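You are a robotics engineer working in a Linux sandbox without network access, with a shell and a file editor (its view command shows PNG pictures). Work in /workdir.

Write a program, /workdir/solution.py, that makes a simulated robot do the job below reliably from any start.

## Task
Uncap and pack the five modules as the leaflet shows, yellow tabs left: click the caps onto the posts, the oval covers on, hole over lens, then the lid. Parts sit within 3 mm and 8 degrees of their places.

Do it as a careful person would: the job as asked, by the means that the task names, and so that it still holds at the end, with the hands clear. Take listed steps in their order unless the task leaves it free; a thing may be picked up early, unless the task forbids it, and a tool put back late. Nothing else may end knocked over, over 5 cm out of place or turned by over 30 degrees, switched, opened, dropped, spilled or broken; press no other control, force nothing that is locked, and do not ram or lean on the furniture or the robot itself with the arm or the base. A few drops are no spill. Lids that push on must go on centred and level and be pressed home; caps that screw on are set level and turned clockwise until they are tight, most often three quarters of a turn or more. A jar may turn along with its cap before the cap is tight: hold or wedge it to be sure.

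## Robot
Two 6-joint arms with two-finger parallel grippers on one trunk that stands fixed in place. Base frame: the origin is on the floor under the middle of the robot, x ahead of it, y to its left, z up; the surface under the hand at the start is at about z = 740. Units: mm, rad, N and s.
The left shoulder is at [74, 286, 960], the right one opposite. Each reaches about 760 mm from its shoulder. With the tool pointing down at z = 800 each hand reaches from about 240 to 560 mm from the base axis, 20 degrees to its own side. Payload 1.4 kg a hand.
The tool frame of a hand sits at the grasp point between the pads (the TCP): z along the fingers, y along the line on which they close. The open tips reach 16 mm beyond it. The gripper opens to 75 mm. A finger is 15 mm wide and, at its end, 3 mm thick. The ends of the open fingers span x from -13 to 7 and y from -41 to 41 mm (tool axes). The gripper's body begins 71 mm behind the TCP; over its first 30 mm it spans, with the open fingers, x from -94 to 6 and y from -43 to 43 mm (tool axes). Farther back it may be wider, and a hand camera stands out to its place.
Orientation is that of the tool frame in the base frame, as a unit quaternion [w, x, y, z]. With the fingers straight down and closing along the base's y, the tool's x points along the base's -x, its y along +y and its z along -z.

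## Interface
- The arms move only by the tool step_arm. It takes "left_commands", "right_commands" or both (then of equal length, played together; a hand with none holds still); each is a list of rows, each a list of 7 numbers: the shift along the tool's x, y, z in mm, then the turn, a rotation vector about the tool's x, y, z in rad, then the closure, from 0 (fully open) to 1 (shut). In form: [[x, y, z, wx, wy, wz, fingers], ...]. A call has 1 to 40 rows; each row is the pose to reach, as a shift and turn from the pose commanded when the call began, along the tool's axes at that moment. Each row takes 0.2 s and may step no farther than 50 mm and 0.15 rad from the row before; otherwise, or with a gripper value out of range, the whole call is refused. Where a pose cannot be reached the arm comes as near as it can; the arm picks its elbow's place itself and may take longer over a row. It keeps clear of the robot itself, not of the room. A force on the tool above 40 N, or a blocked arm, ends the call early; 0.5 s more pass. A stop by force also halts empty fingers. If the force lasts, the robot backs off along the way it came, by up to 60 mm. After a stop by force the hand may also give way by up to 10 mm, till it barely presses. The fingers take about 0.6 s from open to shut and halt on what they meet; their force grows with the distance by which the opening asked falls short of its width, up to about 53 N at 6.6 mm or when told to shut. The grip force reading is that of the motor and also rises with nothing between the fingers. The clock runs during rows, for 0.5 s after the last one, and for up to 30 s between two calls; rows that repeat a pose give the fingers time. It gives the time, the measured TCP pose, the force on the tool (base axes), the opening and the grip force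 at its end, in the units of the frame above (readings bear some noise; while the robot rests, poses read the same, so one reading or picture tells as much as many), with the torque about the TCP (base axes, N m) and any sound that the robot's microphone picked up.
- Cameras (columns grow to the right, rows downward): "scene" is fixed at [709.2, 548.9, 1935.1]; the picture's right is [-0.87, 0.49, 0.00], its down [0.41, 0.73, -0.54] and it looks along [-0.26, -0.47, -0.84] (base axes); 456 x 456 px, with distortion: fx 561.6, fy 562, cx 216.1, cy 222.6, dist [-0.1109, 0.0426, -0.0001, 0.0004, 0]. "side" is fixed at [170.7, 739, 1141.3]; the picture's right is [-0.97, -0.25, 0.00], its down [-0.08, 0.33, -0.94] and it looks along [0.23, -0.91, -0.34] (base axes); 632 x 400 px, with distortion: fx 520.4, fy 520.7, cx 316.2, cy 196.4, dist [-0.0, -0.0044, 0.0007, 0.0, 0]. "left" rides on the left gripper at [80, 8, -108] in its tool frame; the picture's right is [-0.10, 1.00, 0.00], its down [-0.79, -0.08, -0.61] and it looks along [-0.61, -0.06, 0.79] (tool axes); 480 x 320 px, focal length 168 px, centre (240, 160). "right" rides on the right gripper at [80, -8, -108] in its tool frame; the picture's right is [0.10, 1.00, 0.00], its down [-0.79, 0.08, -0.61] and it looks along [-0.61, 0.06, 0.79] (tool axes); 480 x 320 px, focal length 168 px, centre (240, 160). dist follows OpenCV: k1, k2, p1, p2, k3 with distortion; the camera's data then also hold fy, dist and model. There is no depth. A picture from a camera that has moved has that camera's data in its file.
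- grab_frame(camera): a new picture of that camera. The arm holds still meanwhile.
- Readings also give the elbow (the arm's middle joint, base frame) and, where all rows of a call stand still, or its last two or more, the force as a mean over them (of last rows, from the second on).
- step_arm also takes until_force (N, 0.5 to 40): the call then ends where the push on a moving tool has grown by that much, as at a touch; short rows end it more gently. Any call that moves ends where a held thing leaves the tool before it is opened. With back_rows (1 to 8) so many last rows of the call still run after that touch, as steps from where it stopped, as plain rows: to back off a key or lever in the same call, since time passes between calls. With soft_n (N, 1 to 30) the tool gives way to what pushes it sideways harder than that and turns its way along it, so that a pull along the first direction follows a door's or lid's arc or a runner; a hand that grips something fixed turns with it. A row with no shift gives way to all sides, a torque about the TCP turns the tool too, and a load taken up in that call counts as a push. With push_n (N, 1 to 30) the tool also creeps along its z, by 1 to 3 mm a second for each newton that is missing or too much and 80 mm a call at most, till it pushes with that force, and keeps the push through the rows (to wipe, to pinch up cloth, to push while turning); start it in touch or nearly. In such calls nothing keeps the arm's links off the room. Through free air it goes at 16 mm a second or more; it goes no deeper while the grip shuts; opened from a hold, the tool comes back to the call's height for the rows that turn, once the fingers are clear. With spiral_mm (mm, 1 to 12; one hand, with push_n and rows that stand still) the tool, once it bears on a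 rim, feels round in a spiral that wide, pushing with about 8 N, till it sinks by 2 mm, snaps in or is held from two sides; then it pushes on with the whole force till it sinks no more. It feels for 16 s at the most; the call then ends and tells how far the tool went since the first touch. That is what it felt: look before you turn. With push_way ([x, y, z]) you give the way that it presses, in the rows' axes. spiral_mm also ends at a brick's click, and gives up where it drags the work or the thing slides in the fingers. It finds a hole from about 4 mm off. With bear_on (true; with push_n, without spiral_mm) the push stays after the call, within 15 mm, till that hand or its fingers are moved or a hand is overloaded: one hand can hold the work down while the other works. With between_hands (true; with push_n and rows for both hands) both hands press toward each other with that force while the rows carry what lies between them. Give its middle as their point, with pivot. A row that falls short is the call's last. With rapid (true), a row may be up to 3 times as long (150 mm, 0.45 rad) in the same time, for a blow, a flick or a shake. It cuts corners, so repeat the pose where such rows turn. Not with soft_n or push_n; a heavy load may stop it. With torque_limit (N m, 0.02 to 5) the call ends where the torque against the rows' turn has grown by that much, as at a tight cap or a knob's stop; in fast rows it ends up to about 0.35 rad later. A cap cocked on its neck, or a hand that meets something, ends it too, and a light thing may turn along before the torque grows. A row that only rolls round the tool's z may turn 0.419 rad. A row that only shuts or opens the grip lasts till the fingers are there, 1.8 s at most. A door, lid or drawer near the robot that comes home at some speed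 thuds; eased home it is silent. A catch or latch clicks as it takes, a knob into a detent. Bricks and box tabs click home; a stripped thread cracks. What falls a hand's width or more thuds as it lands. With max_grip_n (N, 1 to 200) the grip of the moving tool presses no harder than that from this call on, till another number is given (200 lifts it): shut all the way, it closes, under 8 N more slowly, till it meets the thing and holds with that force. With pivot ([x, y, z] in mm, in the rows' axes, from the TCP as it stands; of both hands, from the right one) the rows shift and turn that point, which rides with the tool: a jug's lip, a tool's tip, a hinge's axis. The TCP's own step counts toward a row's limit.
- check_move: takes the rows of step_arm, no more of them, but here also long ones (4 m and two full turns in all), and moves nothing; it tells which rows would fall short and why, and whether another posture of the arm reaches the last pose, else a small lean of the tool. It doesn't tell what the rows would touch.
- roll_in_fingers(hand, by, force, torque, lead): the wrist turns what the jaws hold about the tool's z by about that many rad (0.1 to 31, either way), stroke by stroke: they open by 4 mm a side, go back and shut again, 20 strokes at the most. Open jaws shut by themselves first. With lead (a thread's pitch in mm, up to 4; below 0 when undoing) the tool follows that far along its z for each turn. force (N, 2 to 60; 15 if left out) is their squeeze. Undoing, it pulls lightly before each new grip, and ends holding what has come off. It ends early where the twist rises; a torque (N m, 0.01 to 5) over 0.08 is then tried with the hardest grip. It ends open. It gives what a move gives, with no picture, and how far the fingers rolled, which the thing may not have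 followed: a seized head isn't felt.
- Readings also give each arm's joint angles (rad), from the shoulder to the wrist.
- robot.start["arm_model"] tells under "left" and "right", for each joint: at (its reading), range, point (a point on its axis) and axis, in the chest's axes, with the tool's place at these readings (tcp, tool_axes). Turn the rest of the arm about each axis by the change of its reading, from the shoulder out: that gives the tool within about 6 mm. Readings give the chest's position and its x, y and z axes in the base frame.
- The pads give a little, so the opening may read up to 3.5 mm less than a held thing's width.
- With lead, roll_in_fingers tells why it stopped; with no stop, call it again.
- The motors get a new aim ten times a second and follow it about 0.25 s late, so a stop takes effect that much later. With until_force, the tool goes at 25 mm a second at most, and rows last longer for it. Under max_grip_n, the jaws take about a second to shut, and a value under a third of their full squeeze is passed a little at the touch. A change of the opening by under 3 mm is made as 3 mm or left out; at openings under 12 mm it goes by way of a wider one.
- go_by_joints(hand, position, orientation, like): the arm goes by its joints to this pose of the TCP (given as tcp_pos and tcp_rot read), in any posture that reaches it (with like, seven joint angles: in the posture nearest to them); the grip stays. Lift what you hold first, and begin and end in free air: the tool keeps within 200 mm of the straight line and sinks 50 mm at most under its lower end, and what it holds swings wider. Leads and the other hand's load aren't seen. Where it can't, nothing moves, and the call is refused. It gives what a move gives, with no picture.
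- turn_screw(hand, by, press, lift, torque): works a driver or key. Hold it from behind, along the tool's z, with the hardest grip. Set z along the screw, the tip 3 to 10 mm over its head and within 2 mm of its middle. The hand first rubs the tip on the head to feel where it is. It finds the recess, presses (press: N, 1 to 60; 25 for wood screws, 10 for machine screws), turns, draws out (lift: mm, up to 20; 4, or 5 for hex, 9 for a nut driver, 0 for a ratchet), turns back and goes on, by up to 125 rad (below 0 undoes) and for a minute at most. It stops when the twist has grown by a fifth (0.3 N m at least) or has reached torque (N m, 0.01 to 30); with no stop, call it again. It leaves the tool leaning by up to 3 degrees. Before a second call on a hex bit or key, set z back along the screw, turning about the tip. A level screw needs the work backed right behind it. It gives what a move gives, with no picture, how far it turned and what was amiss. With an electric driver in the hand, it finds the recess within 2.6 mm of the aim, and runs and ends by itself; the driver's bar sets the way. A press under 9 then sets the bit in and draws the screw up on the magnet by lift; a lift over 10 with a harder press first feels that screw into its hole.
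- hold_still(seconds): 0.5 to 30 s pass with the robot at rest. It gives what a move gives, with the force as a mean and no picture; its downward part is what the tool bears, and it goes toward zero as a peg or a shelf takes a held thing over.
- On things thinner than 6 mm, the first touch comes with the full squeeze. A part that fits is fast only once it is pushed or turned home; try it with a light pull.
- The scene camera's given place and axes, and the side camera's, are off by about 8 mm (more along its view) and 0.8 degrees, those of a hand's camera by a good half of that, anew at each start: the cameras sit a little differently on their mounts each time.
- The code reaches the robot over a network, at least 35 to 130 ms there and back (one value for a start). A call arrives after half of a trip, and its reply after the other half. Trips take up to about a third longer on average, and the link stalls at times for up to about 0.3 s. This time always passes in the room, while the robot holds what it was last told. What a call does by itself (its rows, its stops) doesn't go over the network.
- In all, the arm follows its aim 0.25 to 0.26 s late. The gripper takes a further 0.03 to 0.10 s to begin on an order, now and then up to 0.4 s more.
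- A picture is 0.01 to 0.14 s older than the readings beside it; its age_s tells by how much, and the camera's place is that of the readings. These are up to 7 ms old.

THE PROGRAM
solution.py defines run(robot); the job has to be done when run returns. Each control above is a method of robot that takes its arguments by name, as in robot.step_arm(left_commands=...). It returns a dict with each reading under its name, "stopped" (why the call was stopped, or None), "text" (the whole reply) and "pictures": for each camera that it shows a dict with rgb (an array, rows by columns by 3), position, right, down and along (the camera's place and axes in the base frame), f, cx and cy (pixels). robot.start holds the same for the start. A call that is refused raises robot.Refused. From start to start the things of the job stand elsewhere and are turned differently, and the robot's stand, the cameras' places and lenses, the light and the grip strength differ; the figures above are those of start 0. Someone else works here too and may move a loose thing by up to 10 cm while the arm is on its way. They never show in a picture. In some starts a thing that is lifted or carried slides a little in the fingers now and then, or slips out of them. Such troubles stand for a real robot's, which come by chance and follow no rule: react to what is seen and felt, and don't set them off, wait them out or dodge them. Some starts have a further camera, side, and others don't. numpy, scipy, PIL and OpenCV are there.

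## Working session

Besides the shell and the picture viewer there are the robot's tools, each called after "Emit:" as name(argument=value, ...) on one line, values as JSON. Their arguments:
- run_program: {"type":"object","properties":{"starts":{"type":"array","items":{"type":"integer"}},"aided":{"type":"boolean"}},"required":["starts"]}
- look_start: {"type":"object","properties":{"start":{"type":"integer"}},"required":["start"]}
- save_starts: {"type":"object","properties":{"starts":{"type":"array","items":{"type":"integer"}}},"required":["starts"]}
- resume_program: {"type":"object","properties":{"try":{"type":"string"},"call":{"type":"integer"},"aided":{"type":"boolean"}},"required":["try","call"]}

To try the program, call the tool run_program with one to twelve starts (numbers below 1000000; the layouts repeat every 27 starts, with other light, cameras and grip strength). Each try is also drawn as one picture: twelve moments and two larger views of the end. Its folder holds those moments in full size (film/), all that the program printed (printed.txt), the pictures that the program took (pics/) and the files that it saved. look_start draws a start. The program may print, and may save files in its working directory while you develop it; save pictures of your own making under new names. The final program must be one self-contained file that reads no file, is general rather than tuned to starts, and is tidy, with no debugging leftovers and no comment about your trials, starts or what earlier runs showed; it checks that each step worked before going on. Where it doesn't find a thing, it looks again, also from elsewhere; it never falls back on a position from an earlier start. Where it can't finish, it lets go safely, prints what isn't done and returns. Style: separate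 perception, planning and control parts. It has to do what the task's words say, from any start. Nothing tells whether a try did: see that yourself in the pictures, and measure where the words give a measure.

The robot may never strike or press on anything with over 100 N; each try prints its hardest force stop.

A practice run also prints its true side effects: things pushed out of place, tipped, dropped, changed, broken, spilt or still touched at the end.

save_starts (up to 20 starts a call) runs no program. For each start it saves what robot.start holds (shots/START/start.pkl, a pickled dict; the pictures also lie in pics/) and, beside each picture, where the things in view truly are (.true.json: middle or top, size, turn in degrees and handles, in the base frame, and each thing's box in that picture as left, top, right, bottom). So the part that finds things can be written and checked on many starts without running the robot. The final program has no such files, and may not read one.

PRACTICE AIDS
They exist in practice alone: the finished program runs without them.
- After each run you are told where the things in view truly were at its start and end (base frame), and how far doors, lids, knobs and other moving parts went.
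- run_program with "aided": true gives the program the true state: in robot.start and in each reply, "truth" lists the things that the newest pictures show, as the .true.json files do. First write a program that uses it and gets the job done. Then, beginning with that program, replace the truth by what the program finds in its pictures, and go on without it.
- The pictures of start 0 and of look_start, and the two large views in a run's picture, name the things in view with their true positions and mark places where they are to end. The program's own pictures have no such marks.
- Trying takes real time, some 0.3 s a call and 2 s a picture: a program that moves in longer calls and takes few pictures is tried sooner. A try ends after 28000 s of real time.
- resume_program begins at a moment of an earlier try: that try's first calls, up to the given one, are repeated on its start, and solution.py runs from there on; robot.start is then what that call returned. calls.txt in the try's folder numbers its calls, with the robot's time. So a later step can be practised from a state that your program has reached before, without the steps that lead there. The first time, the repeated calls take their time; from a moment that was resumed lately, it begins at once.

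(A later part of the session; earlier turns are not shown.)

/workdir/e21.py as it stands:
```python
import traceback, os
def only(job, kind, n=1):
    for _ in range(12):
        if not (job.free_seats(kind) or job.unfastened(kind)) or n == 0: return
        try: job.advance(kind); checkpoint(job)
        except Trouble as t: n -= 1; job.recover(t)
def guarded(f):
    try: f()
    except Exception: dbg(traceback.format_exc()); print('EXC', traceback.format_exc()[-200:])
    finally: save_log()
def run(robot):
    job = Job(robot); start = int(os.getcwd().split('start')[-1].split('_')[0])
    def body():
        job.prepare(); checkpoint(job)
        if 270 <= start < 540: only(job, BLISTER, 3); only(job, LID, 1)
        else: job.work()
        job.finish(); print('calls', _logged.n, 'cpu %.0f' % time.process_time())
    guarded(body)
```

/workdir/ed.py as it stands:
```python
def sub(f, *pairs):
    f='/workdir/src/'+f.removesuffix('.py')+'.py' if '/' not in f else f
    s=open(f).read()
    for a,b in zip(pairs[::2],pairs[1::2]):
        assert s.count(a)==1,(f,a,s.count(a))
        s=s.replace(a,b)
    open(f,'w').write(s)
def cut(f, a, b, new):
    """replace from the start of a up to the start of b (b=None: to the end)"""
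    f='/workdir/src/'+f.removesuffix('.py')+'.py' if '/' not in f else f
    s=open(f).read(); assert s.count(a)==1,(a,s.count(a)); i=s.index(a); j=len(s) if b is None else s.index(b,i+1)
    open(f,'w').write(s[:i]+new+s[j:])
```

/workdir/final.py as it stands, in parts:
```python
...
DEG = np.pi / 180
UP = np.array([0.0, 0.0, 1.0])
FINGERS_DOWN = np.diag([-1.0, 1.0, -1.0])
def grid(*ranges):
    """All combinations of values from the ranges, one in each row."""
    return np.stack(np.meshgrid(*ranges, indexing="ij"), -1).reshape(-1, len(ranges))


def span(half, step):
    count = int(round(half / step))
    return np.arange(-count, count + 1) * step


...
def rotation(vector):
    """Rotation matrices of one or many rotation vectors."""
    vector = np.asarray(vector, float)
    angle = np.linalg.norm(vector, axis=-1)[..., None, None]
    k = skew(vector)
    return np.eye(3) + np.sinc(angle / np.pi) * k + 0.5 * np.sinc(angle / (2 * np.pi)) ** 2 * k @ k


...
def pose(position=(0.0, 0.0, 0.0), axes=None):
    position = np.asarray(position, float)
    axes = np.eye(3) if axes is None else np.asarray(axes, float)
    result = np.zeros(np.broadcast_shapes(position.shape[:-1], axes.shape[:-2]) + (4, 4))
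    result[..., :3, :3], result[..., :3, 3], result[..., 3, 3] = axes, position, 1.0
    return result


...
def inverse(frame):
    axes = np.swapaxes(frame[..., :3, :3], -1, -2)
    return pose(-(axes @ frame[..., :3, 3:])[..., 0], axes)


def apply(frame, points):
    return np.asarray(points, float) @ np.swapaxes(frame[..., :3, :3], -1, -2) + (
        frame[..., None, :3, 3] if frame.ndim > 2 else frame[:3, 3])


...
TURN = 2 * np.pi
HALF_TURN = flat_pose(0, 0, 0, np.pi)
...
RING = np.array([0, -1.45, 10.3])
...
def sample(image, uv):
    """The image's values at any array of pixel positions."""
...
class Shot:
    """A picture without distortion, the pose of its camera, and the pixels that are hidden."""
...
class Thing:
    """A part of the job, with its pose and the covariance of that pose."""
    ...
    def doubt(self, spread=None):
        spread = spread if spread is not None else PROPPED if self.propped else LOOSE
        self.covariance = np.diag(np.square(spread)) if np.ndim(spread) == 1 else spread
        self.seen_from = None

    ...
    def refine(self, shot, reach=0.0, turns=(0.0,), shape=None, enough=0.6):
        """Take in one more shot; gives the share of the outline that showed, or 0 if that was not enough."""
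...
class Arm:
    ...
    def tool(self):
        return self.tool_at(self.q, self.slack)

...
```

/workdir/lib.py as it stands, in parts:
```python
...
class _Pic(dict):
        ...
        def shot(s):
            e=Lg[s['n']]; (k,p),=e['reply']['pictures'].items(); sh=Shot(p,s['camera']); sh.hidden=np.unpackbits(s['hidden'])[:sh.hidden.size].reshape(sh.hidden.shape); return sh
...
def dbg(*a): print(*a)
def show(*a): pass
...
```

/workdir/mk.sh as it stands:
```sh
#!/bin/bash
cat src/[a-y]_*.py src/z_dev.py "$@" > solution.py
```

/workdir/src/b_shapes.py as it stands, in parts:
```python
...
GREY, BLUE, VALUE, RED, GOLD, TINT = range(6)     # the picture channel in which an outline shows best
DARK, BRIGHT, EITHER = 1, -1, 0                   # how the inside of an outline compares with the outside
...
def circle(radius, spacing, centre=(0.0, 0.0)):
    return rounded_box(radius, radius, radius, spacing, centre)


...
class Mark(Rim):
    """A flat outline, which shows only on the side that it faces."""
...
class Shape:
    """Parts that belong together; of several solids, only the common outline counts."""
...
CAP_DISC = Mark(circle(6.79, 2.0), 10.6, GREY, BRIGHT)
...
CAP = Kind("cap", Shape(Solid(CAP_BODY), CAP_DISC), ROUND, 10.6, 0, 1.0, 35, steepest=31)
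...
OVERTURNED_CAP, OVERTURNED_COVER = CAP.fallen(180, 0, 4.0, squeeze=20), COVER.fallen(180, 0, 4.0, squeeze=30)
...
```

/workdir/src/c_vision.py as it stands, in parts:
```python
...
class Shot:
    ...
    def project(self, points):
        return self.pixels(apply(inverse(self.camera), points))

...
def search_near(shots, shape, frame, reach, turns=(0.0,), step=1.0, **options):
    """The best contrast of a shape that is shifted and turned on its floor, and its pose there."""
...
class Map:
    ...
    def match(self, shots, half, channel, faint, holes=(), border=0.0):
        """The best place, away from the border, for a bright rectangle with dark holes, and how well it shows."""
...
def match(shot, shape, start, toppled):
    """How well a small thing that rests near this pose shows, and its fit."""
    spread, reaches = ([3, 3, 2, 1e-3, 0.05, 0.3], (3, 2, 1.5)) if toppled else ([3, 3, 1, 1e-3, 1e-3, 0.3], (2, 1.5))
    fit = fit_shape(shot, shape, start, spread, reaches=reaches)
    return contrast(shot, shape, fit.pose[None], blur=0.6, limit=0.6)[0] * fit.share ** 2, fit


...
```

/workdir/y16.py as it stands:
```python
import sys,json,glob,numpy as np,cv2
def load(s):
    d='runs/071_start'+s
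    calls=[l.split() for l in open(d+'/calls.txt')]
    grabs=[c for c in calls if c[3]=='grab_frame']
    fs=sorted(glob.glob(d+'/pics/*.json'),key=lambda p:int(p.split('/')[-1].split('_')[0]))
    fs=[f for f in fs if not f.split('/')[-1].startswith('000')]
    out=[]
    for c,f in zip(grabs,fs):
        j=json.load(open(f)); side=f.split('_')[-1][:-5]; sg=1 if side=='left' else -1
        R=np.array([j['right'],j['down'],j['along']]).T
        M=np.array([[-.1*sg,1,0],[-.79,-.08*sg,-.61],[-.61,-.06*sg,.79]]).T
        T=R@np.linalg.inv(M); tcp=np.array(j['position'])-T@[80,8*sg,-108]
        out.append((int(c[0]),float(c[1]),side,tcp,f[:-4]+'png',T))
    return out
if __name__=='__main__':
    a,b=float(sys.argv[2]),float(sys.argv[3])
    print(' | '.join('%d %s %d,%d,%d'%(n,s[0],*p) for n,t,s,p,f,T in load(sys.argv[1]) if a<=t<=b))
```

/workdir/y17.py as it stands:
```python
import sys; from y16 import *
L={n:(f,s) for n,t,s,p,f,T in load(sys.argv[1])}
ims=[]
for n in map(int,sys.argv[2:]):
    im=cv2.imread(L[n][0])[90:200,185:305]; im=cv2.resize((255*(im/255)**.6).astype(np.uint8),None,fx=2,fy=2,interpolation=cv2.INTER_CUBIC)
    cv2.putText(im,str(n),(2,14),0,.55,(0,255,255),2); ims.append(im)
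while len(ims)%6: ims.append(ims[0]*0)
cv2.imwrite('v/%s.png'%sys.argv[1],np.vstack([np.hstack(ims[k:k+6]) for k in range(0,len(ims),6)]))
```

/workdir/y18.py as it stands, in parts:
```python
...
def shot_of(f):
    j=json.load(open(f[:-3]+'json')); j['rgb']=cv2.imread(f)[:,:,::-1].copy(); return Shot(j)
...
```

View /workdir/v/a.png

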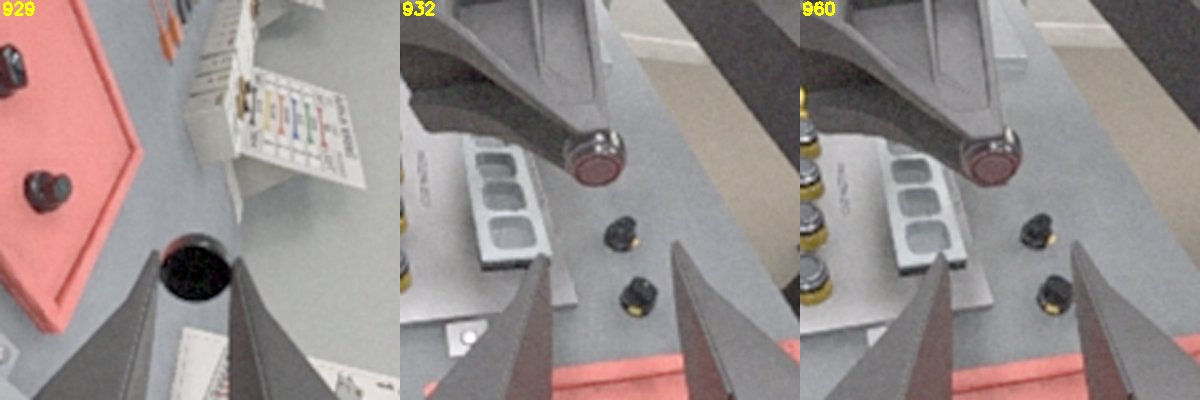

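```bash
cd /workdir; cat > y21.py <<'E'
from lib import *
import y16,y18
L={n:(f,p,T) for n,t,s,p,f,T in y16.load('2127')}
ims=[]
for a,b in ((929,932),(957,960)):
    f,p,T=L[a]; U,_,V=np.linalg.svd(T); tool=pose(p,U@V); h=y18.shot_of(f); t=y18.shot_of(L[b][0])
    best=None
    for lean in np.arange(-40,41,5):
        fr=tool@pose([0,0,12])@pose(axes=rotation([0,lean*DEG,0]))@pose(axes=FINGERS_DOWN)@pose([0,0,-6])
        for dz in (0,):
            st=search_near([h],OVERTURNED_CAP.shape,fr,8,[0],1.5,blur=.8)[1]; sc,ft=match(h,OVERTURNED_CAP.shape,st,False)
            if best is None or sc>best[0]: best=(sc,lean,ft.pose)
    print('held',best[:2],(inverse(tool)@best[2])[:3,3])
    for lean in (best[1],-28,-15,0,15,28):
        fr=tool@pose((inverse(tool)@best[2])[:3,3])@pose(axes=rotation([0,lean*DEG,0]))@pose(axes=FINGERS_DOWN)@OVERTURNED_CAP.rest
        eye=apply(inverse(fr),t.eye); row=[]
        for shape in (CAP_DISC,Shape(CAP_DISC,Mark(circle(8.3,2.0),10.6,GREY,DARK))):
            seen=Thing(CAP,fr); seen.doubt([4,4,3,.01,.01,.2]); sc,st=search_near([t],shape,fr,20,[0],limit=.4)
            seen.pose=st; sh=seen.refine(t,12,[0],shape,enough=.1); row.append((round(float(sc),2),round(sh,2),(inverse(fr)@seen.pose)[:3,3].round(),t.project(apply(seen.pose,10.6*UP)).round()))
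        print(lean,eye.round(),row)
E
python y21.py; sed -n '/^def search_near/,/^def match/p' src/c_vision.py | head -16; sed -n '/^class Mark/,/^class /p' src/b_shapes.py; sed -n '/^def fit_shape/,/^def contrast/p' src/c_vision.py; grep -n "^CAP_DISC\|^GREY" src/b_shapes.py
```

```text
held (np.float64(0.4034071018783605), np.int64(5)) [ 2.03 -1.45 17.67]
5 [-28. 125. 110.] [(0.14, 0.0, array([ -6., -14.,   0.]), array([241., 128.])), (0.11, 0.75, array([-10.,  14.,   0.]), array([238., 108.]))]
-28 [ 30. 125. 109.] [(0.13, 0.0, array([ -6., -15.,  -0.]), array([241., 126.])), (0.09, 0.29, array([-8., 20.,  0.]), array([241., 100.]))]
-15 [  7. 125. 114.] [(0.13, 0.0, array([ -6., -15.,   0.]), array([241., 127.])), (0.11, 0.65, array([-10.,  13.,   1.]), array([238., 107.]))]
0 [-20. 125. 112.] [(0.14, 0.0, array([ -6., -14.,  -0.]), array([240., 127.])), (0.11, 0.48, array([-10.,  13.,  -1.]), array([238., 108.]))]
15 [-45. 125. 104.] [(0.14, 0.0, array([ -5., -13.,  -0.]), array([242., 128.])), (0.1, 0.56, array([-10.,  20.,   2.]), array([240., 107.]))]
28 [-65. 125.  91.] [(0.15, 0.0, array([ -4., -12.,   0.]), array([243., 128.])), (0.08, 0.27, array([-13.,  25.,  -3.]), array([235., 101.]))]
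held (np.float64(0.3804845376437003), np.int64(-15)) [-1.61 -1.43 17.8 ]
-15 [ 15. 125. 109.] [(0.2, 0.4, array([-19.,   2.,   0.]), array([219., 112.])), (0.09, 0.67, array([-4., 16.,  1.]), array([236., 106.]))]
-28 [ 37. 125. 103.] [(0.14, 0.0, array([ 7., -6., -0.]), array([246., 125.])), (0.09, 0.4, array([-3., 19., -0.]), array([239., 102.]))]
-15 [ 15. 125. 109.] [(0.2, 0.4, array([-19.,   2.,   0.]), array([219., 112.])), (0.09, 0.67, array([-4., 16.,  1.]), array([236., 106.]))]
0 [-11. 125. 109.] [(0.23, 0.0, array([-20.,   7.,   0.]), array([218., 113.])), (0.1, 0.65, array([-3., 14., -0.]), array([237., 107.]))]
15 [-36. 125. 103.] [(0.22, 0.0, array([-20.,  14.,   0.]), array([218., 112.])), (0.11, 0.56, array([-4., 17.,  2.]), array([237., 108.]))]
28 [-56. 125.  93.] [(0.21, 0.6, array([-18., -21.,   1.]), array([224., 139.])), (0.1, 0.29, array([-2., 18.,  1.]), array([240., 106.]))]
def search_near(shots, shape, frame, reach, turns=(0.0,), step=1.0, **options):
    """The best contrast of a shape that is shifted and turned on its floor, and its pose there."""
    shifts, found = pose(grid(span(reach, step), span(reach, step), [0])), []
    for turn in turns:
        frames = frame @ shifts @ flat_pose(0, 0, 0, turn)
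        scores = np.mean([contrast(shot, shape, frames, **options) for shot in shots], axis=0)
        found.append((scores.max(), frames[scores.argmax()]))
    return max(found, key=lambda pair: pair[0])


def slide_lid(shot, frame):
    """The pose of a lid whose sides are placed well, slid until its ends fit too."""
    steps = grid(span(102, 1.5), span(2, 1), [0])
    scores = sum(contrast(shot, shape, frame @ pose(steps), limit=0.1) for shape in (LID.shape, LID_ENDS))
    return frame @ pose(steps[(scores * (1 - np.abs(steps[:, 0]) / 600)).argmax()])

class Mark(Rim):
    """A flat outline, which shows only on the side that it faces."""

    def __init__(self, line, height, channel, polarity, facing=1):
        super().__init__(line, height, height, channel, polarity)
        self.facing = facing

    def outline(self, eye):
        points, tangents = super().outline(eye)
        keep = self.facing * (eye[2] - self.high) > 0.25 * np.linalg.norm(points - eye, axis=1)
        return points[keep], self.facing * tangents[keep]


class Solid(Part):
def fit_shape(shot, shape, start, spread, expected=None, reaches=(4, 2.5, 1.5), faintest=5.0):
    """Move a shape from the start pose onto the picture's edges.

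    spread holds the standard deviations, or the covariance, of a step from the expected pose, in
    the thing's frame. A slight bloom of all bright areas over the dark ones is allowed for.
    """
    expected = start if expected is None else expected
    prior = np.diag(1 / np.square(spread)) if np.ndim(spread) == 1 else np.linalg.inv(spread)
    frame = start
    for reach in reaches:
        points, tangents, channel, polarity = shape.edges(apply(inverse(frame), shot.eye))
        uv, normals, _ = shot.edge_pixels(frame, points, tangents)
        seen = shot.sees(uv)
        offset, height = np.zeros(len(uv)), np.zeros(len(uv))
        for k in np.unique(channel[seen]):
            pick = seen & (channel == k)
            offset[pick], height[pick] = find_edges(shot.channels[k], uv[pick], normals[pick], reach, polarity[pick])
        target = uv + offset[:, None] * normals
        clear = (height > faintest) * np.minimum(1, height / (3 * faintest))
        for scale in np.array([0.6, 0.4, 0.3, 0.3]) * reach:
            relative = inverse(shot.camera) @ frame
            local = apply(relative, points)
            error = ((shot.pixels(local) - target) * normals).sum(1)
            depth = np.maximum(local[:, 2:], 5.0)
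            across = normals * shot.focal / depth
            pull = np.column_stack([across, -(across * local[:, :2] / depth).sum(1)]) @ relative[:3, :3]
            jacobian = np.hstack([pull, np.cross(points, pull)])
            weight = clear / (1 + (error / scale) ** 2) ** 2 / 0.4 ** 2
            bloom = weight * polarity / np.sqrt(weight @ polarity ** 2 + 0.15 ** -2)
            weighted = jacobian.T * weight - np.outer(jacobian.T @ bloom, bloom)
            information = weighted @ jacobian
            gradient = weighted @ error + prior @ pose_step(inverse(expected) @ frame)
            frame = frame @ step_pose(-np.linalg.solve(information + prior, gradient))
    return Fit(frame, information, int(((clear > 0) & (np.abs(error) < 0.7)).sum()), int(seen.sum()))


def ledge_evidence(shot, frame, shifts):
    """For each lengthwise shift of a held lid, how plainly its nearer ledge pales the red of the tray behind."""
    way = np.sign(apply(inverse(frame), shot.eye)[0])

    def tint(low, high):
        points = grid(way * np.arange(low, high, 0.5), span(15, 1.5), [LID_ON_BLISTER]) + shifts[:, None, None] * [1, 0, 0]
        return np.median(sample(shot.channels[TINT], shot.project(apply(frame, points))), axis=1)

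    inside, ledge, outside = tint(78, 85), tint(86.5, 89.5), tint(91.5, 97.5)
    return np.minimum(2 * np.minimum(inside - ledge, outside - inside), outside - ledge).clip(0, 0.2)


def gauge_lid(shot, expected):
    """The exact pose of a held lid that is seen against a red tray, or None if that is in doubt."""
    shifts = span(22, 0.5)
    frames = expected @ pose(np.outer(shifts, [1, 0, 0]))
    scores = sum(contrast(shot, shape, frames, blur=0.7, limit=0.15) for shape in (LID_LEDGE, LID_OVER_TRAY))
    scores += 0.6 * (ledge_evidence(shot, expected, shifts) * (np.abs(shifts[:, None] - shifts) <= 4)).max(1)
    best = scores.argmax()
    fit = fit_shape(shot, LID_OVER_TRAY, frames[best], [3, 0.3, 2, 0.01, 0.02, 0.015], reaches=(2, 1.5), faintest=2.5)
    dbg('    gauge', shifts[best], '%.3f %.3f %.2f' % (scores[best], scores[np.abs(shifts - shifts[best]) > 2].max(), fit.share))  # DEV
    return fit.pose if scores[best] > scores[np.abs(shifts - shifts[best]) > 2].max() + 0.015 and fit.share > 0.3 else None


def find_mount(picture, tool):
    """The hand camera's true pose in the tool frame, from the outline of the open fingers."""
    nominal = inverse(tool) @ picture_pose(picture)
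    shot = Shot(picture, np.eye(4))
    expected = inverse(nominal)
    fingers = Fingers(75.0)
    start = best_pose(shot, fingers, pose(grid(span(10, 2), span(10, 2), span(20, 4))) @ expected, blur=1.5)
    fit = fit_shape(shot, fingers, start, [6, 6, 6, 0.006, 0.006, 0.006], expected, (4, 3, 2, 1.5))
    return inverse(fit.pose), fit.share


def blobs(mask, smallest):
    count, _, stats, centres = cv2.connectedComponentsWithStats(mask.astype(np.uint8))
    return [(centres[k], stats[k, 4]) for k in range(1, count) if stats[k, 4] >= smallest]


def yellowness(rgb, dark=20):
    """How yellow these colours are; those darker than this count less, since grain tints them."""
    red, green, blue = np.moveaxis(rgb, -1, 0)
    return (np.minimum(red, 1.15 * green) - blue) / (red + dark)


def guess_plate(shots):
    """The plate's rough pose, from its row of five yellow posts, or None."""
    row = POST_PITCH * np.arange(-2, 3)
    best, best_score = None, 2.5
    for shot in shots:
        found = [shot.on_plane(uv, TABLE_Z + 17)[:2] for uv, _ in blobs(yellowness(shot.rgb) > 0.42, 15)]
        found = np.array([xy for xy in found if 200 < xy[0] < 750 and abs(xy[1]) < 450]).reshape(-1, 2)
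        for a, b in itertools.permutations(found, 2):
            gaps = round(np.linalg.norm(b - a) / POST_PITCH)
            along = (b - a) / np.linalg.norm(b - a)
            if not 2 <= gaps <= 4 or along[1] < 0.7:
                continue
            posts = a + (row[:, None] - row[0]) * (b - a) / (gaps * POST_PITCH)
            miss = np.linalg.norm(posts[:, None] - found, axis=2).min(1)
            score = np.exp(-(miss / 8) ** 2).sum() - abs(np.linalg.norm(b - a) / gaps - POST_PITCH) / 10
            if score > best_score:
                best, best_score = flat_pose(*posts[2], TABLE_Z, np.arctan2(-along[0], along[1])), score
    return best


def search_plate(shot, shape, expected):
    """The plate's pose in a shot whose camera may be off by several degrees."""
    frame = expected
    for turn, roll, depth, step, blur in ((0.26, 0.12, 0.0, 0.02, 2.5), (0.03, 0.06, 24.0, 0.01, 1.5)):
        steps = grid([0], [0], span(depth, 8.0), span(turn, step), span(turn, step), span(roll, 2 * step))
        frame = best_pose(shot, shape, shot.camera @ step_pose(steps) @ inverse(shot.camera) @ frame, blur=blur)
    return fit_shape(shot, shape, frame, [20, 20, 20, 0.1, 0.1, 0.1], reaches=(7, 5, 3, 2, 1.5))


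class Map:
    """A grid on a level plane, onto which shots are laid."""

    CELL = 2.0

    def __init__(self, low, high, height):
        xs, ys = (np.arange(a, b, self.CELL) for a, b in zip(low, high))
        self.points = grid(xs, ys, [height]).reshape(len(xs), len(ys), 3)

    def lay(self, shot, image):
        """The image's values on the grid, and where the shot has a fair view of it."""
        uv = shot.project(self.points)
        rays = shot.eye - self.points
        return sample(image, uv), shot.sees(uv) & (rays[..., 2] > 0.4 * np.linalg.norm(rays, axis=-1))

    def slopes(self, shots, channel, faint):
        """The direction of the sharp steps in brightness that the shots agree on."""
        total, count = 0.0, 0.5
        for shot in shots:
            image, seen = self.lay(shot, shot.smooth(channel, 0.5))
            image = cv2.GaussianBlur(image, (0, 0), 1.2)
            slope = np.stack(np.gradient(image), -1)
            broad = np.linalg.norm(cv2.GaussianBlur(slope, (0, 0), 4.0), axis=-1, keepdims=True)
            seen = cv2.erode(seen.astype(np.uint8), np.ones((5, 5)))[..., None]
            total = total + seen * slope / (np.linalg.norm(slope, axis=-1, keepdims=True) + broad + faint)
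            count = count + seen
        return (total / count).astype(np.float32)

    def match(self, shots, half, channel, faint, holes=(), border=0.0):
        """The best place, away from the border, for a bright rectangle with dark holes, and how well it shows."""
        slopes = self.slopes(shots, channel, faint)
        xy, normals = rounded_box(*half, 0, self.CELL)
        ends = np.abs(normals[:, 0]) > 0.5
        weights = np.where(ends, 0.4 / ends.sum(), 0.6 / (~ends).sum()) / (1 + bool(holes))
        for hole in holes:
            xy, normals = np.vstack([xy, hole.xy]), np.vstack([normals, -hole.normal])
            weights = np.r_[weights, np.full(len(hole.xy), 0.5 / len(holes) / len(hole.xy))]
        allowed = np.minimum(self.points - self.points[0, 0], self.points[-1, -1] - self.points)[..., :2].min(-1) >= border
        size, found = int(np.hypot(*half) / self.CELL) + 2, []
        for yaw in np.arange(0, np.pi, 1.5 * DEG):
            turn = rotation(yaw * UP)[:2, :2]
            kernel = np.zeros((2 * size + 1, 2 * size + 1, 2), np.float32)
            cells = np.round(xy @ turn.T / self.CELL).astype(int) + size
            np.add.at(kernel, tuple(cells.T), -weights[:, None] * normals @ turn.T)
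            score = allowed * sum(cv2.filter2D(slopes[..., k], -1, kernel[..., k], borderType=cv2.BORDER_CONSTANT)
                                  for k in (0, 1))
            x, y, _ = self.points.reshape(-1, 3)[score.argmax()]
            found.append((float(score.max()), x, y, yaw))
        score, x, y, yaw = max(found)
        return score, flat_pose(x, y, TABLE_Z, yaw)

    def dark_spots(self, shot):
        """The middles of dark patches of the size of a module or a cover."""
        image, seen = self.lay(shot, shade(shot.channels[VALUE]))
        around = cv2.medianBlur(np.clip(image, 0, 255).astype(np.uint8), 41)
        dark = cv2.morphologyEx((image < 0.68 * around).astype(np.uint8), cv2.MORPH_CLOSE, np.ones((3, 3)))
        dark = cv2.morphologyEx(dark * seen, cv2.MORPH_OPEN, np.ones((3, 3)))
        return [self.points[int(round(row)), int(round(column))] for (column, row), area in blobs(dark, 25) if area < 420]


def match(shot, shape, start, toppled):
    """How well a small thing that rests near this pose shows, and its fit."""
    spread, reaches = ([3, 3, 2, 1e-3, 0.05, 0.3], (3, 2, 1.5)) if toppled else ([3, 3, 1, 1e-3, 1e-3, 0.3], (2, 1.5))
    fit = fit_shape(shot, shape, start, spread, reaches=reaches)
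    return contrast(shot, shape, fit.pose[None], blur=0.6, limit=0.6)[0] * fit.share ** 2, fit


def tab_turn(shot, frame):
    """By how much a module's pose has to be turned for the yellow tab to be where it shows; None if it does not."""
    turns = np.arange(-np.pi, np.pi, 2 * DEG)
    frames = frame @ pose(axes=rotation(turns[:, None] * UP))
    points = apply(frames, TAB + grid([-0.3], span(3, 1.5), [-1.5, -0.5, 0.5]))
    uv, rays = shot.project(points), shot.eye - points.mean(1)
    facing = (frames[:, :3, 0] * rays).sum(1) < 0.25 * np.linalg.norm(rays, axis=1)
    yellow = yellowness(sample(shot.rgb, uv), 100)
    scores = (yellow - np.median(yellow)).mean(1) * facing
    best = scores.argmax()
    return turns[best] - 3 * DEG if scores[best] > 0.125 and shot.sees(uv[best]).mean() > 0.7 else None


def track_tab(shot, frame):
    """The pose of a module that has slid in its pocket, from its yellow tab; None if that does not show."""
    point, steps = apply(frame, TAB), grid(span(8, 0.4), span(8, 0.4))
    uv = shot.project(point) + steps * shot.focal / np.linalg.norm(shot.eye - point)
    red, green, blue = (np.maximum(sample(shot.rgb, uv), 1).T / 255) ** GAMMA
    yellow = red + green - 1.15 * blue * np.median((red + green) / blue)
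    weights = np.clip(yellow / yellow.max() - 0.25, 0, 0.35) * (np.linalg.norm(steps - steps[yellow.argmax()], axis=1) < 6)
    head = sample(shot.rgb, shot.project(apply(frame, grid([-3, 0, 3], [-5, 0, 5], [13, 18])))).mean(1)
    bright = np.percentile(red + green, 90)
    dark_head = (np.median(head) / 255) ** GAMMA <= 0.08 * bright
    if yellow.max() < 0.1 * bright or not 22 < np.count_nonzero(weights) < 260 or not dark_head:
        return None
    return shifted(frame, shot.on_plane(weights @ uv / weights.sum(), point[2]) - point)


def outline_scores(shot, shape, frames):
    """How clearly the outline of a dark shape shows in each of these poses, which are turned but little from each other."""
    uv, normals, _ = shot.edge_pixels(frames, *shape.edges(apply(inverse(frames[len(frames) // 2]), shot.eye))[:2])
    if not uv.size:
        return np.zeros(len(frames))
    image = cv2.GaussianBlur(shot.channels[GREY], (0, 0), 0.6) ** 0.7
    outside, inside = sample(image, uv + normals), sample(image, uv - normals)
    return ((outside - inside) * shot.sees(uv)).mean(1) / np.percentile(outside, 90)


def turn_about_tab(shot, frame):
    """The pose of a module whose tab is placed well, turned so that its head fits too; None if that does not show."""
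    frames = frame @ swivel(TAB, span(36 * DEG, DEG))
    scores = outline_scores(shot, MODULE.seated, frames)
    return frames[max(scores.argmax() - 2, 0)] if scores.max() > 0.15 else None


def find_ring(shot, frame, reach):
    """The pose of a cover, shifted so that its white ring fits; None if that does not show."""
    score, ring = search_near([shot], COVER_RING, frame, reach, step=0.7, blur=0.6, limit=0.6)
    return fit_shape(shot, COVER_RING, ring, [2, 2, 0.1, 1e-3, 1e-3, 1e-3], reaches=(1.5, 1.5)).pose if score > 0.35 else None


def covered_turns(shot, frame):
    """By how much a covered module is turned from this pose of its cover: as its outline tells, and as its tab does."""
    ring, angles = find_ring(shot, frame, 6), span(18 * DEG, DEG)
    if ring is None:
        return []
    scores, module = outline_scores(shot, COVER_BODY, ring @ swivel(RING, angles)), track_tab(shot, raised(ring, -COVER_ON_MODULE))
    turns = [angles[scores.argmax()] - OUTLINE_BIAS] if scores.max() > 0.1 else []
    if module is not None:
        seen, due = (complex(*(tab - RING)[:2]) for tab in (apply(inverse(ring) @ module, TAB), TAB))
        turns += [np.angle(seen / due) - TAB_BIAS] if abs(abs(seen) - abs(due)) < 1.6 else []
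    return turns


def find_face(shots, frame, reach):
    """The pose of a cover in a pocket, whose outline is lost in the shade, from its ring and its hole; or None."""
    turns = swivel(RING, np.arange(0, TURN, 3 * DEG))
    scores, rings = 0.0, []
    for shot in shots:
        ring = find_ring(shot, frame, reach)
        if ring is not None:
            rings.append(ring)
            hole, beside = (sample(shot.smooth(GREY, 0.6), shot.project(apply(ring @ turns, points)))
                            for points in (HOLE, BESIDE_HOLE))
            scores += beside.min(1) - hole.mean(1)
    return rings[0] @ turns[scores.argmax()] if len(rings) > len(shots) / 2 else None


def face_up(shot, kind, frame):
    """Whether a cap shows its top, or a cover its white ring, rather than its hollow side."""
    frames = np.array([frame, frame @ HALF_TURN])
    if kind is CAP:
        return contrast(shot, kind.shape.parts[1], frames, 0.6, 1.0).max() >= 0.06
    frames = (frames[:, None] @ pose(grid(span(0.6, 0.6), span(0.6, 0.6), [0]))).reshape(-1, 4, 4)
    spokes = rotation(np.outer(np.arange(16) * TURN / 16, UP))[:, :, 0]
    ring, around = (sample(shot.channels[GREY], shot.project(apply(frames, RING + radius * spokes))) for radius in (3.6, 6.0))
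    return np.median(ring - around, axis=1).max() > 0.04


def ring_evidence(shot, frame):
    """Above zero if a cover's white ring, which lies off its middle, is where the pose has it; below if opposite."""
    outline = fit_shape(shot, COVER_BODY, frame, [2, 2, 1, 1e-3, 1e-3, 0.1], reaches=(2, 1.5))
    rings = contrast(shot, COVER_RING, np.array([outline.pose, outline.pose @ HALF_TURN]), blur=0.6, limit=1.0)
    return (rings[0] - rings[1]) * outline.share

7:GREY, BLUE, VALUE, RED, GOLD, TINT = range(6)     # the picture channel in which an outline shows best
309:CAP_DISC = Mark(circle(6.79, 2.0), 10.6, GREY, BRIGHT)
```

```bash
cd /workdir; python y17.py 2127 147 150 160 169 174 179 213 217 221 226 233 241 245 254 263 276 287 299; python y17.py 2125 496 506 509 519 530 533 535 540 548 558 565 570 574 580 585 587 590 592; python -c "
import cv2,numpy as np
cv2.imwrite('v/a.png',np.vstack([cv2.imread('v/2127.png'),cv2.imread('v/2125.png')]))"; sed -n '519,531p' runs/071_start2125/calls.txt | tr '\n' ';'
```

```text
519 1009.6 s grab_frame;520 1012.0 s step_arm;521 1013.0 s step_arm;522 1013.9 s step_arm;523 1014.9 s step_arm;524 1015.9 s step_arm;525 1017.6 s step_arm;526 1019.0 s step_arm;527 1021.0 s step_arm;528 1025.0 s step_arm;529 1027.9 s step_arm;530 1028.0 s grab_frame;531 1033.8 s step_arm;
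```

View /workdir/v/a.png

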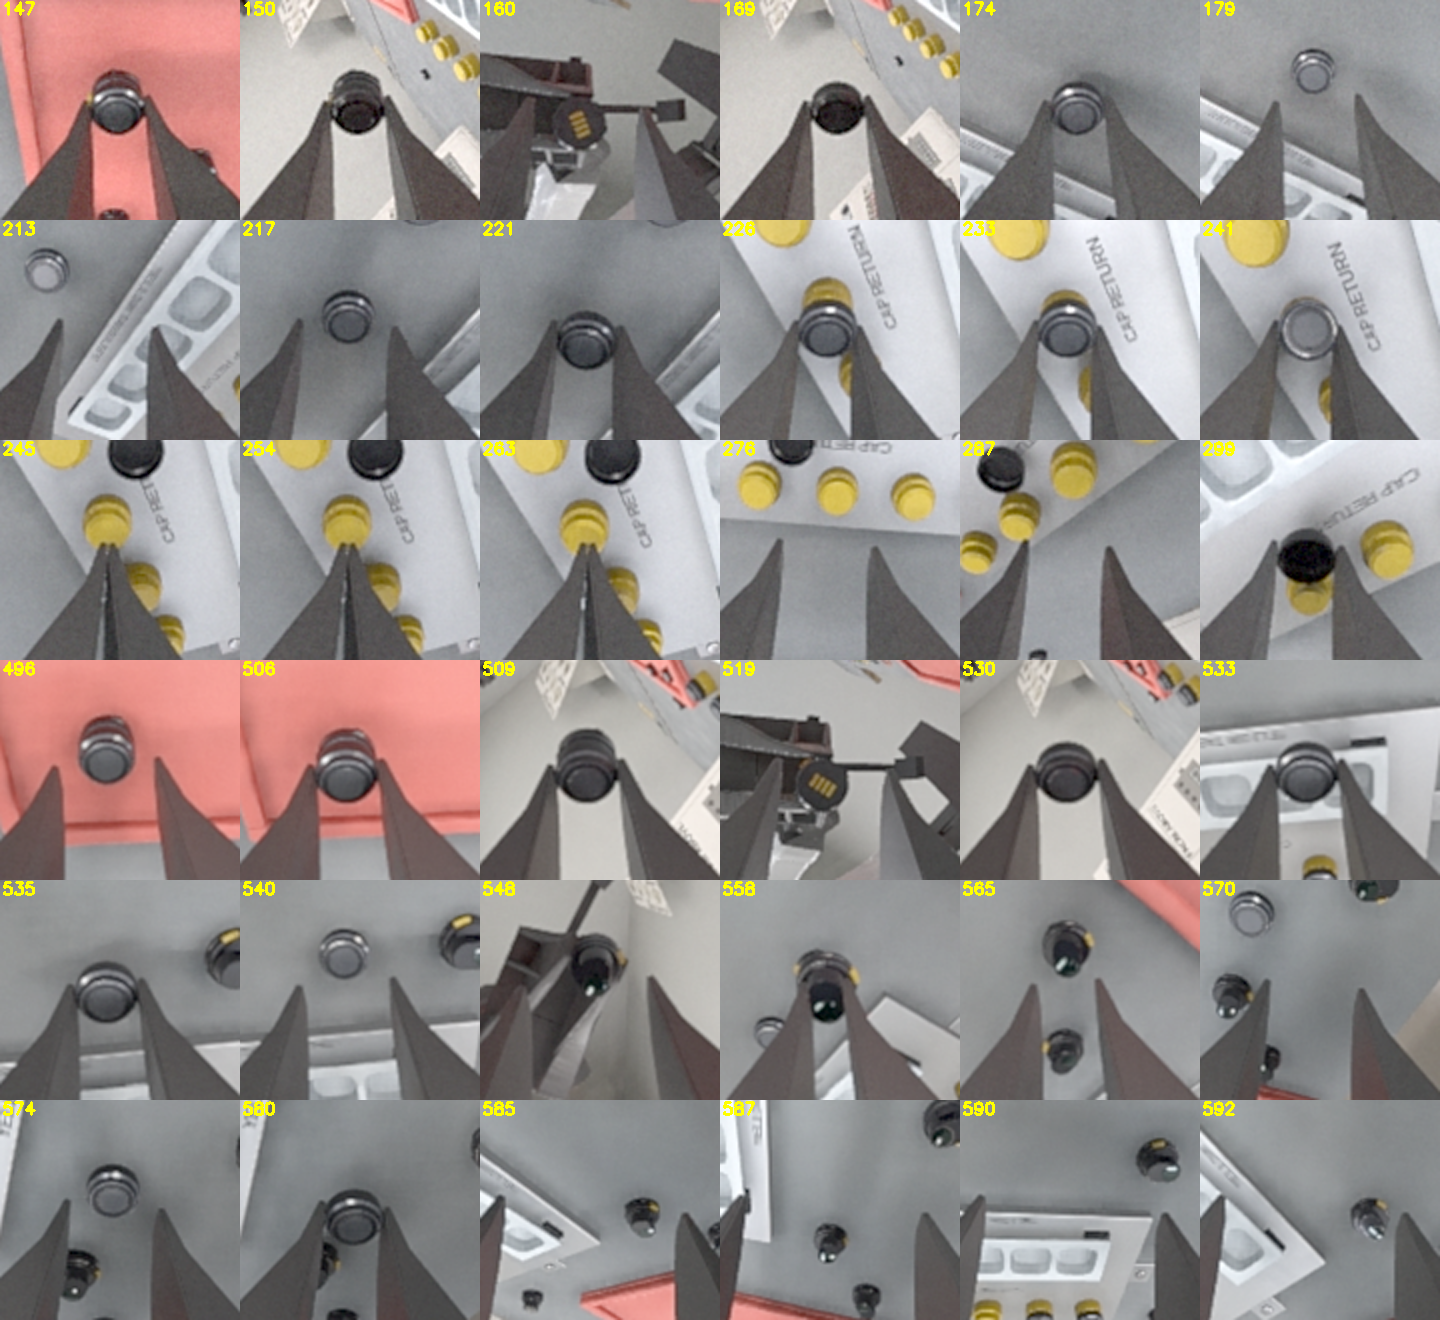

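```bash
cd /workdir; cat > ed27.py <<'E'
from ed import *
cut('c_vision', 'def face_up', 'def ring_evidence', '''def on_circles(shot, frames, centre, radii):
    """For each radius and each pose of a thing, the brightness all round this point of it."""
    spokes = rotation(np.outer(np.arange(16) * TURN / 16, UP))[:, :, 0]
    return np.array([sample(shot.channels[GREY], shot.project(apply(frames, centre + radius * spokes))) for radius in radii])


def find_groove(shot, frame, reach):
    """The pose of a cap, shifted so that the dark groove round its top fits; None if that does not show."""
    frames = frame @ pose(grid(span(reach, 0.5), span(reach, 0.5), [0]))
    top, groove, rim = np.log(on_circles(shot, frames, CAP.height * UP, (5.5, 7.7, 9.2)).clip(0) + 0.005)
    scores = np.minimum(np.percentile(top - groove, 30, axis=1), np.percentile((top + rim) / 2 - groove, 15, axis=1) + 0.05)
    dbg('    groove %.2f' % scores.max())  # DEV
    find_groove.score = scores.max()  # DEV
    return frames[scores.argmax()] if scores.max() > 0.2 else None


def face_up(shot, kind, frame):
    """Whether a cap shows its top, or a cover its white ring, rather than its hollow side."""
    if kind is CAP:
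        return find_groove(shot, frame, 1.0) is not None
    frames = (np.array([frame, frame @ HALF_TURN])[:, None] @ pose(grid(span(0.6, 0.6), span(0.6, 0.6), [0]))).reshape(-1, 4, 4)
    ring, around = on_circles(shot, frames, RING, (3.6, 6.0))
    return np.median(ring - around, axis=1).max() > 0.04


''')
E
python ed27.py; ./mk.sh e21.py; cat > y22.py <<'E'
from lib import *
import y16,y18
D=pickle.load(open('faces.pkl','rb'))
def mk(d): return Shot(dict(rgb=d[3],f=168.,cx=240.,cy=160.,position=[0,0,0],right=[1,0,0],down=[0,1,0],along=[0,0,1]),d[4])
R=[]
for d in D:
    s=mk(d); find_groove(s,d[5],1.0); a=find_groove.score; g=find_groove(s,d[5]@pose([4,-5,0]),15); b=find_groove.score
    R.append((d[0],a,b,np.nan if g is None else np.linalg.norm((g-d[5])[:3,3])))
R=np.array(R); o,u=R[R[:,0]==0],R[R[:,0]==1]
print('over',np.sort(o[:,1])[-5:],np.sort(o[:,2])[-8:]); print('up',np.sort(u[:,1])[:8],np.sort(u[:,3])[-8:],np.nanmedian(u[:,3]))
L={n:(f,p,T) for n,t,s,p,f,T in y16.load('2127')}
for a,b in ((929,932),(957,960)):
    f,p,T=L[a]; U,_,V=np.linalg.svd(T); tool=pose(p,U@V); t=y18.shot_of(L[b][0])
    for lean in (-28,-15,0,15,28):
        fr=tool@pose([0,0,17.7])@pose(axes=rotation([0,lean*DEG,0]))@pose(axes=FINGERS_DOWN)@OVERTURNED_CAP.rest
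        g=find_groove(t,fr,22); print(b,lean,'%.2f'%find_groove.score,None if g is None else ((inverse(fr)@g)[:3,3],t.project(apply(g,10.6*UP))))
E
python y22.py
```

```text
    groove 0.01
    groove 0.05
    groove 0.07
    groove 0.20
    groove 0.03
    groove 0.07
    groove 0.01
    groove 0.03
    groove 0.00
    groove 0.05
    groove -0.13
    groove 0.05
    groove -0.02
    groove 0.08
    groove -0.02
    groove 0.02
    groove -0.04
    groove 0.05
    groove -0.00
    groove 0.05
    groove -0.02
    groove 0.02
    groove -0.08
    groove 0.08
    groove -0.03
    groove 0.10
    groove -0.03
    groove 0.04
    groove -0.01
    groove 0.04
    groove -0.09
    groove 0.06
    groove 0.01
    groove 0.05
    groove -0.09
    groove 0.08
    groove 0.00
    groove 0.06
    groove 0.04
    groove 0.11
    groove -0.01
    groove 0.05
    groove -0.01
    groove 0.05
    groove -0.04
    groove 0.04
    groove -0.04
    groove 0.06
    groove -0.03
    groove 0.05
    groove 0.08
    groove 0.17
    groove -0.01
    groove 0.02
    groove -0.04
    groove 0.06
    groove 0.00
    groove 0.11
    groove 0.01
    groove 0.03
    groove -0.06
    groove 0.03
    groove -0.14
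    groove 0.13
    groove -0.71
    groove 0.09
    groove -0.14
    groove 0.08
    groove -0.03
    groove 0.08
    groove -0.09
    groove 0.08
    groove 0.00
    groove 0.04
    groove -0.06
    groove 0.08
    groove 0.00
    groove 0.06
    groove -0.07
    groove 0.13
    groove -0.02
    groove 0.04
    groove 0.00
    groove 0.04
    groove -0.01
    groove 0.04
    groove 0.04
    groove 0.10
    groove -0.04
    groove 0.06
    groove 0.00
    groove 0.04
    groove 0.00
    groove 0.03
    groove -0.06
    groove 0.04
    groove 0.00
    groove 0.03
    groove 0.00
    groove 0.09
    groove 0.00
    groove 0.09
    groove -0.61
    groove 0.06
    groove -0.30
    groove 0.04
    groove 0.00
    groove 0.08
    groove -0.03
    groove 0.08
    groove -0.00
    groove 0.05
    groove 0.03
    groove 0.05
    groove 0.01
    groove 0.04
    groove 0.00
    groove 0.05
    groove 0.02
    groove 0.07
    groove 0.02
    groove 0.04
    groove 0.02
    groove 0.04
    groove 0.00
    groove 0.05
    groove -0.02
    groove 0.04
    groove -0.01
    groove 0.07
    groove 0.02
    groove 0.04
    groove 0.74
    groove 0.74
    groove 0.74
    groove 0.74
    groove 0.73
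    groove 0.73
    groove 0.80
    groove 0.80
    groove 0.49
    groove 0.49
    groove 0.70
    groove 0.70
    groove 0.72
    groove 0.72
    groove 0.58
    groove 0.58
    groove 0.74
    groove 0.74
    groove 0.89
    groove 0.89
    groove 0.90
    groove 0.90
    groove 0.93
    groove 0.93
    groove 0.65
    groove 0.65
    groove 0.89
    groove 0.89
    groove 0.89
    groove 0.89
    groove 0.87
    groove 0.87
    groove 0.59
    groove 0.59
    groove 0.74
    groove 0.74
    groove 0.85
    groove 0.85
    groove 0.64
    groove 0.64
    groove 0.65
    groove 0.65
    groove 1.04
    groove 1.04
    groove 0.84
    groove 0.84
    groove 0.63
    groove 0.63
    groove 0.49
    groove 0.49
    groove 0.90
    groove 0.90
    groove 0.88
    groove 0.88
    groove 0.79
    groove 0.79
    groove 0.47
    groove 0.47
    groove 0.49
    groove 0.49
    groove 0.67
    groove 0.67
    groove 0.60
    groove 0.60
    groove 0.42
    groove 0.42
    groove 0.28
    groove 0.28
    groove 0.74
    groove 0.74
    groove 0.59
    groove 0.59
    groove 0.33
    groove 0.33
    groove 0.35
    groove 0.35
    groove 0.58
    groove 0.58
    groove 0.54
    groove 0.54
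    groove 0.46
    groove 0.46
    groove 0.52
    groove 0.52
    groove 0.68
    groove 0.68
    groove 0.64
    groove 0.64
    groove 0.50
    groove 0.50
    groove 0.77
    groove 0.77
    groove 0.58
    groove 0.58
    groove 0.58
    groove 0.58
    groove 0.67
    groove 0.67
    groove 0.76
    groove 0.76
    groove 1.00
    groove 1.00
    groove 0.90
    groove 0.90
    groove 0.75
    groove 0.75
    groove 0.54
    groove 0.54
    groove 0.79
    groove 0.79
    groove 0.66
    groove 0.66
    groove 0.72
    groove 0.72
    groove 0.85
    groove 0.85
    groove 0.80
    groove 0.80
    groove 0.71
    groove 0.71
    groove 0.82
    groove 0.82
    groove 0.88
    groove 0.88
    groove 1.02
    groove 1.02
    groove 0.97
    groove 0.97
    groove 0.90
    groove 0.90
    groove 0.72
    groove 0.72
    groove 1.01
    groove 1.01
    groove 0.69
    groove 0.69
    groove 0.90
    groove 0.90
    groove 0.82
    groove 0.82
    groove 0.73
    groove 0.73
    groove 0.82
    groove 0.82
    groove 0.67
    groove 0.67
    groove 0.40
    groove 0.40
    groove 0.66
    groove 0.66
    groove 0.55
    groove 0.55
    groove 0.74
    groove 0.74
    groove 1.07
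    groove 1.07
    groove 0.81
    groove 0.81
    groove 0.69
    groove 0.69
    groove 0.78
    groove 0.78
    groove 1.26
    groove 1.26
    groove 0.94
    groove 0.94
    groove 1.05
    groove 1.05
    groove 0.78
    groove 0.78
    groove 1.02
    groove 1.02
    groove 0.72
    groove 0.72
    groove 0.65
    groove 0.65
    groove 0.80
    groove 0.80
    groove 1.25
    groove 1.25
    groove 1.11
    groove 1.11
    groove 0.65
    groove 0.65
    groove 0.86
    groove 0.86
    groove 0.83
    groove 0.83
    groove 0.77
    groove 0.77
    groove 0.53
    groove 0.53
    groove 0.85
    groove 0.85
    groove 0.84
    groove 0.84
    groove 0.70
    groove 0.70
    groove 0.63
    groove 0.63
    groove 0.70
    groove 0.70
    groove 0.79
    groove 0.79
    groove 0.88
    groove 0.88
    groove 0.96
    groove 0.96
    groove 0.63
    groove 0.63
    groove 0.85
    groove 0.85
    groove 0.82
    groove 0.82
    groove 0.76
    groove 0.76
    groove 0.67
    groove 0.67
    groove 0.93
    groove 0.93
    groove 1.17
    groove 1.17
    groove 0.74
    groove 0.74
    groove 0.75
    groove 0.75
    groove 0.66
    groove 0.66
    groove 0.78
    groove 0.78
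    groove 0.74
    groove 0.74
    groove 0.89
    groove 0.89
    groove 0.69
    groove 0.69
    groove 0.78
    groove 0.78
    groove 0.70
    groove 0.70
    groove 0.91
    groove 0.91
    groove 0.65
    groove 0.65
    groove 0.85
    groove 0.85
    groove 0.81
    groove 0.81
    groove 0.72
    groove 0.72
    groove 0.66
    groove 0.66
    groove 0.88
    groove 0.88
    groove 0.70
    groove 0.70
    groove 0.65
    groove 0.65
    groove 0.55
    groove 0.55
    groove 0.68
    groove 0.68
    groove 0.68
    groove 0.68
    groove 0.52
    groove 0.52
    groove 0.53
    groove 0.53
    groove 0.44
    groove 0.44
    groove 0.37
    groove 0.37
    groove 0.53
    groove 0.53
    groove 0.67
    groove 0.67
    groove 0.58
    groove 0.58
    groove 0.36
    groove 0.36
    groove 0.86
    groove 0.86
    groove 0.92
    groove 0.92
    groove 0.84
    groove 0.84
    groove 0.83
    groove 0.83
    groove 0.87
    groove 0.87
    groove 0.92
    groove 0.92
    groove 1.01
    groove 1.01
    groove 0.82
    groove 0.82
    groove 0.80
    groove 0.80
    groove 0.90
    groove 0.90
    groove 0.64
    groove 0.64
    groove 0.62
    groove 0.62
    groove 0.75
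    groove 0.75
    groove 0.89
    groove 0.89
    groove 0.80
    groove 0.80
    groove 0.82
    groove 0.82
    groove 0.75
    groove 0.75
    groove 0.70
    groove 0.70
    groove 0.22
    groove 0.22
    groove 0.64
    groove 0.64
    groove 0.64
    groove 0.64
    groove 0.56
    groove 0.56
    groove 0.75
    groove 0.75
    groove 0.52
    groove 0.52
    groove 0.34
    groove 0.34
    groove 0.55
    groove 0.55
    groove 0.96
    groove 0.96
    groove 1.21
    groove 1.21
    groove 1.10
    groove 1.10
    groove 0.63
    groove 0.63
    groove 0.61
    groove 0.61
    groove 0.94
    groove 0.94
    groove 1.02
    groove 1.02
    groove 0.65
    groove 0.65
    groove 0.67
    groove 0.67
    groove 0.64
    groove 0.64
    groove 0.57
    groove 0.57
    groove 0.48
    groove 0.48
    groove 0.92
    groove 0.92
    groove 0.75
    groove 0.75
    groove 0.67
    groove 0.67
    groove 0.52
    groove 0.52
    groove 1.00
    groove 1.00
    groove 0.71
    groove 0.71
    groove 0.81
    groove 0.81
    groove 0.39
    groove 0.39
    groove 1.11
    groove 1.11
    groove 1.09
    groove 1.09
    groove 0.91
    groove 0.91
    groove 0.48
    groove 0.48
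    groove 1.05
    groove 1.05
    groove 0.66
    groove 0.66
    groove 0.85
    groove 0.85
    groove 0.70
    groove 0.70
    groove 1.10
    groove 1.10
    groove 0.85
    groove 0.85
    groove 0.80
    groove 0.80
    groove 0.76
    groove 0.76
    groove 0.95
    groove 0.95
    groove 0.84
    groove 0.84
    groove 0.81
    groove 0.81
    groove 0.87
    groove 0.87
    groove 0.97
    groove 0.97
    groove 0.86
    groove 0.86
    groove 0.90
    groove 0.90
over [0.03 0.04 0.04 0.07 0.08] [0.1  0.1  0.11 0.11 0.13 0.13 0.17 0.2 ]
up [0.22 0.28 0.33 0.34 0.35 0.36 0.37 0.39] [0.71 0.71 0.71 0.71 0.71 0.71 0.71 1.  ] 0.4999999999999606
    groove 0.07
932 -28 0.07 None
    groove 0.05
932 -15 0.05 None
    groove 0.07
932 0 0.07 None
    groove 0.06
932 15 0.06 None
    groove 0.07
932 28 0.07 None
    groove 0.06
960 -28 0.06 None
    groove 0.21
960 -15 0.21 (array([-6., 12., -0.]), array([236.02, 106.58]))
    groove 0.07
960 0 0.07 None
    groove 0.28
960 15 0.28 (array([-4.5, 15. ,  0. ]), array([237.99, 106.6 ]))
    groove 0.07
960 28 0.07 None
```

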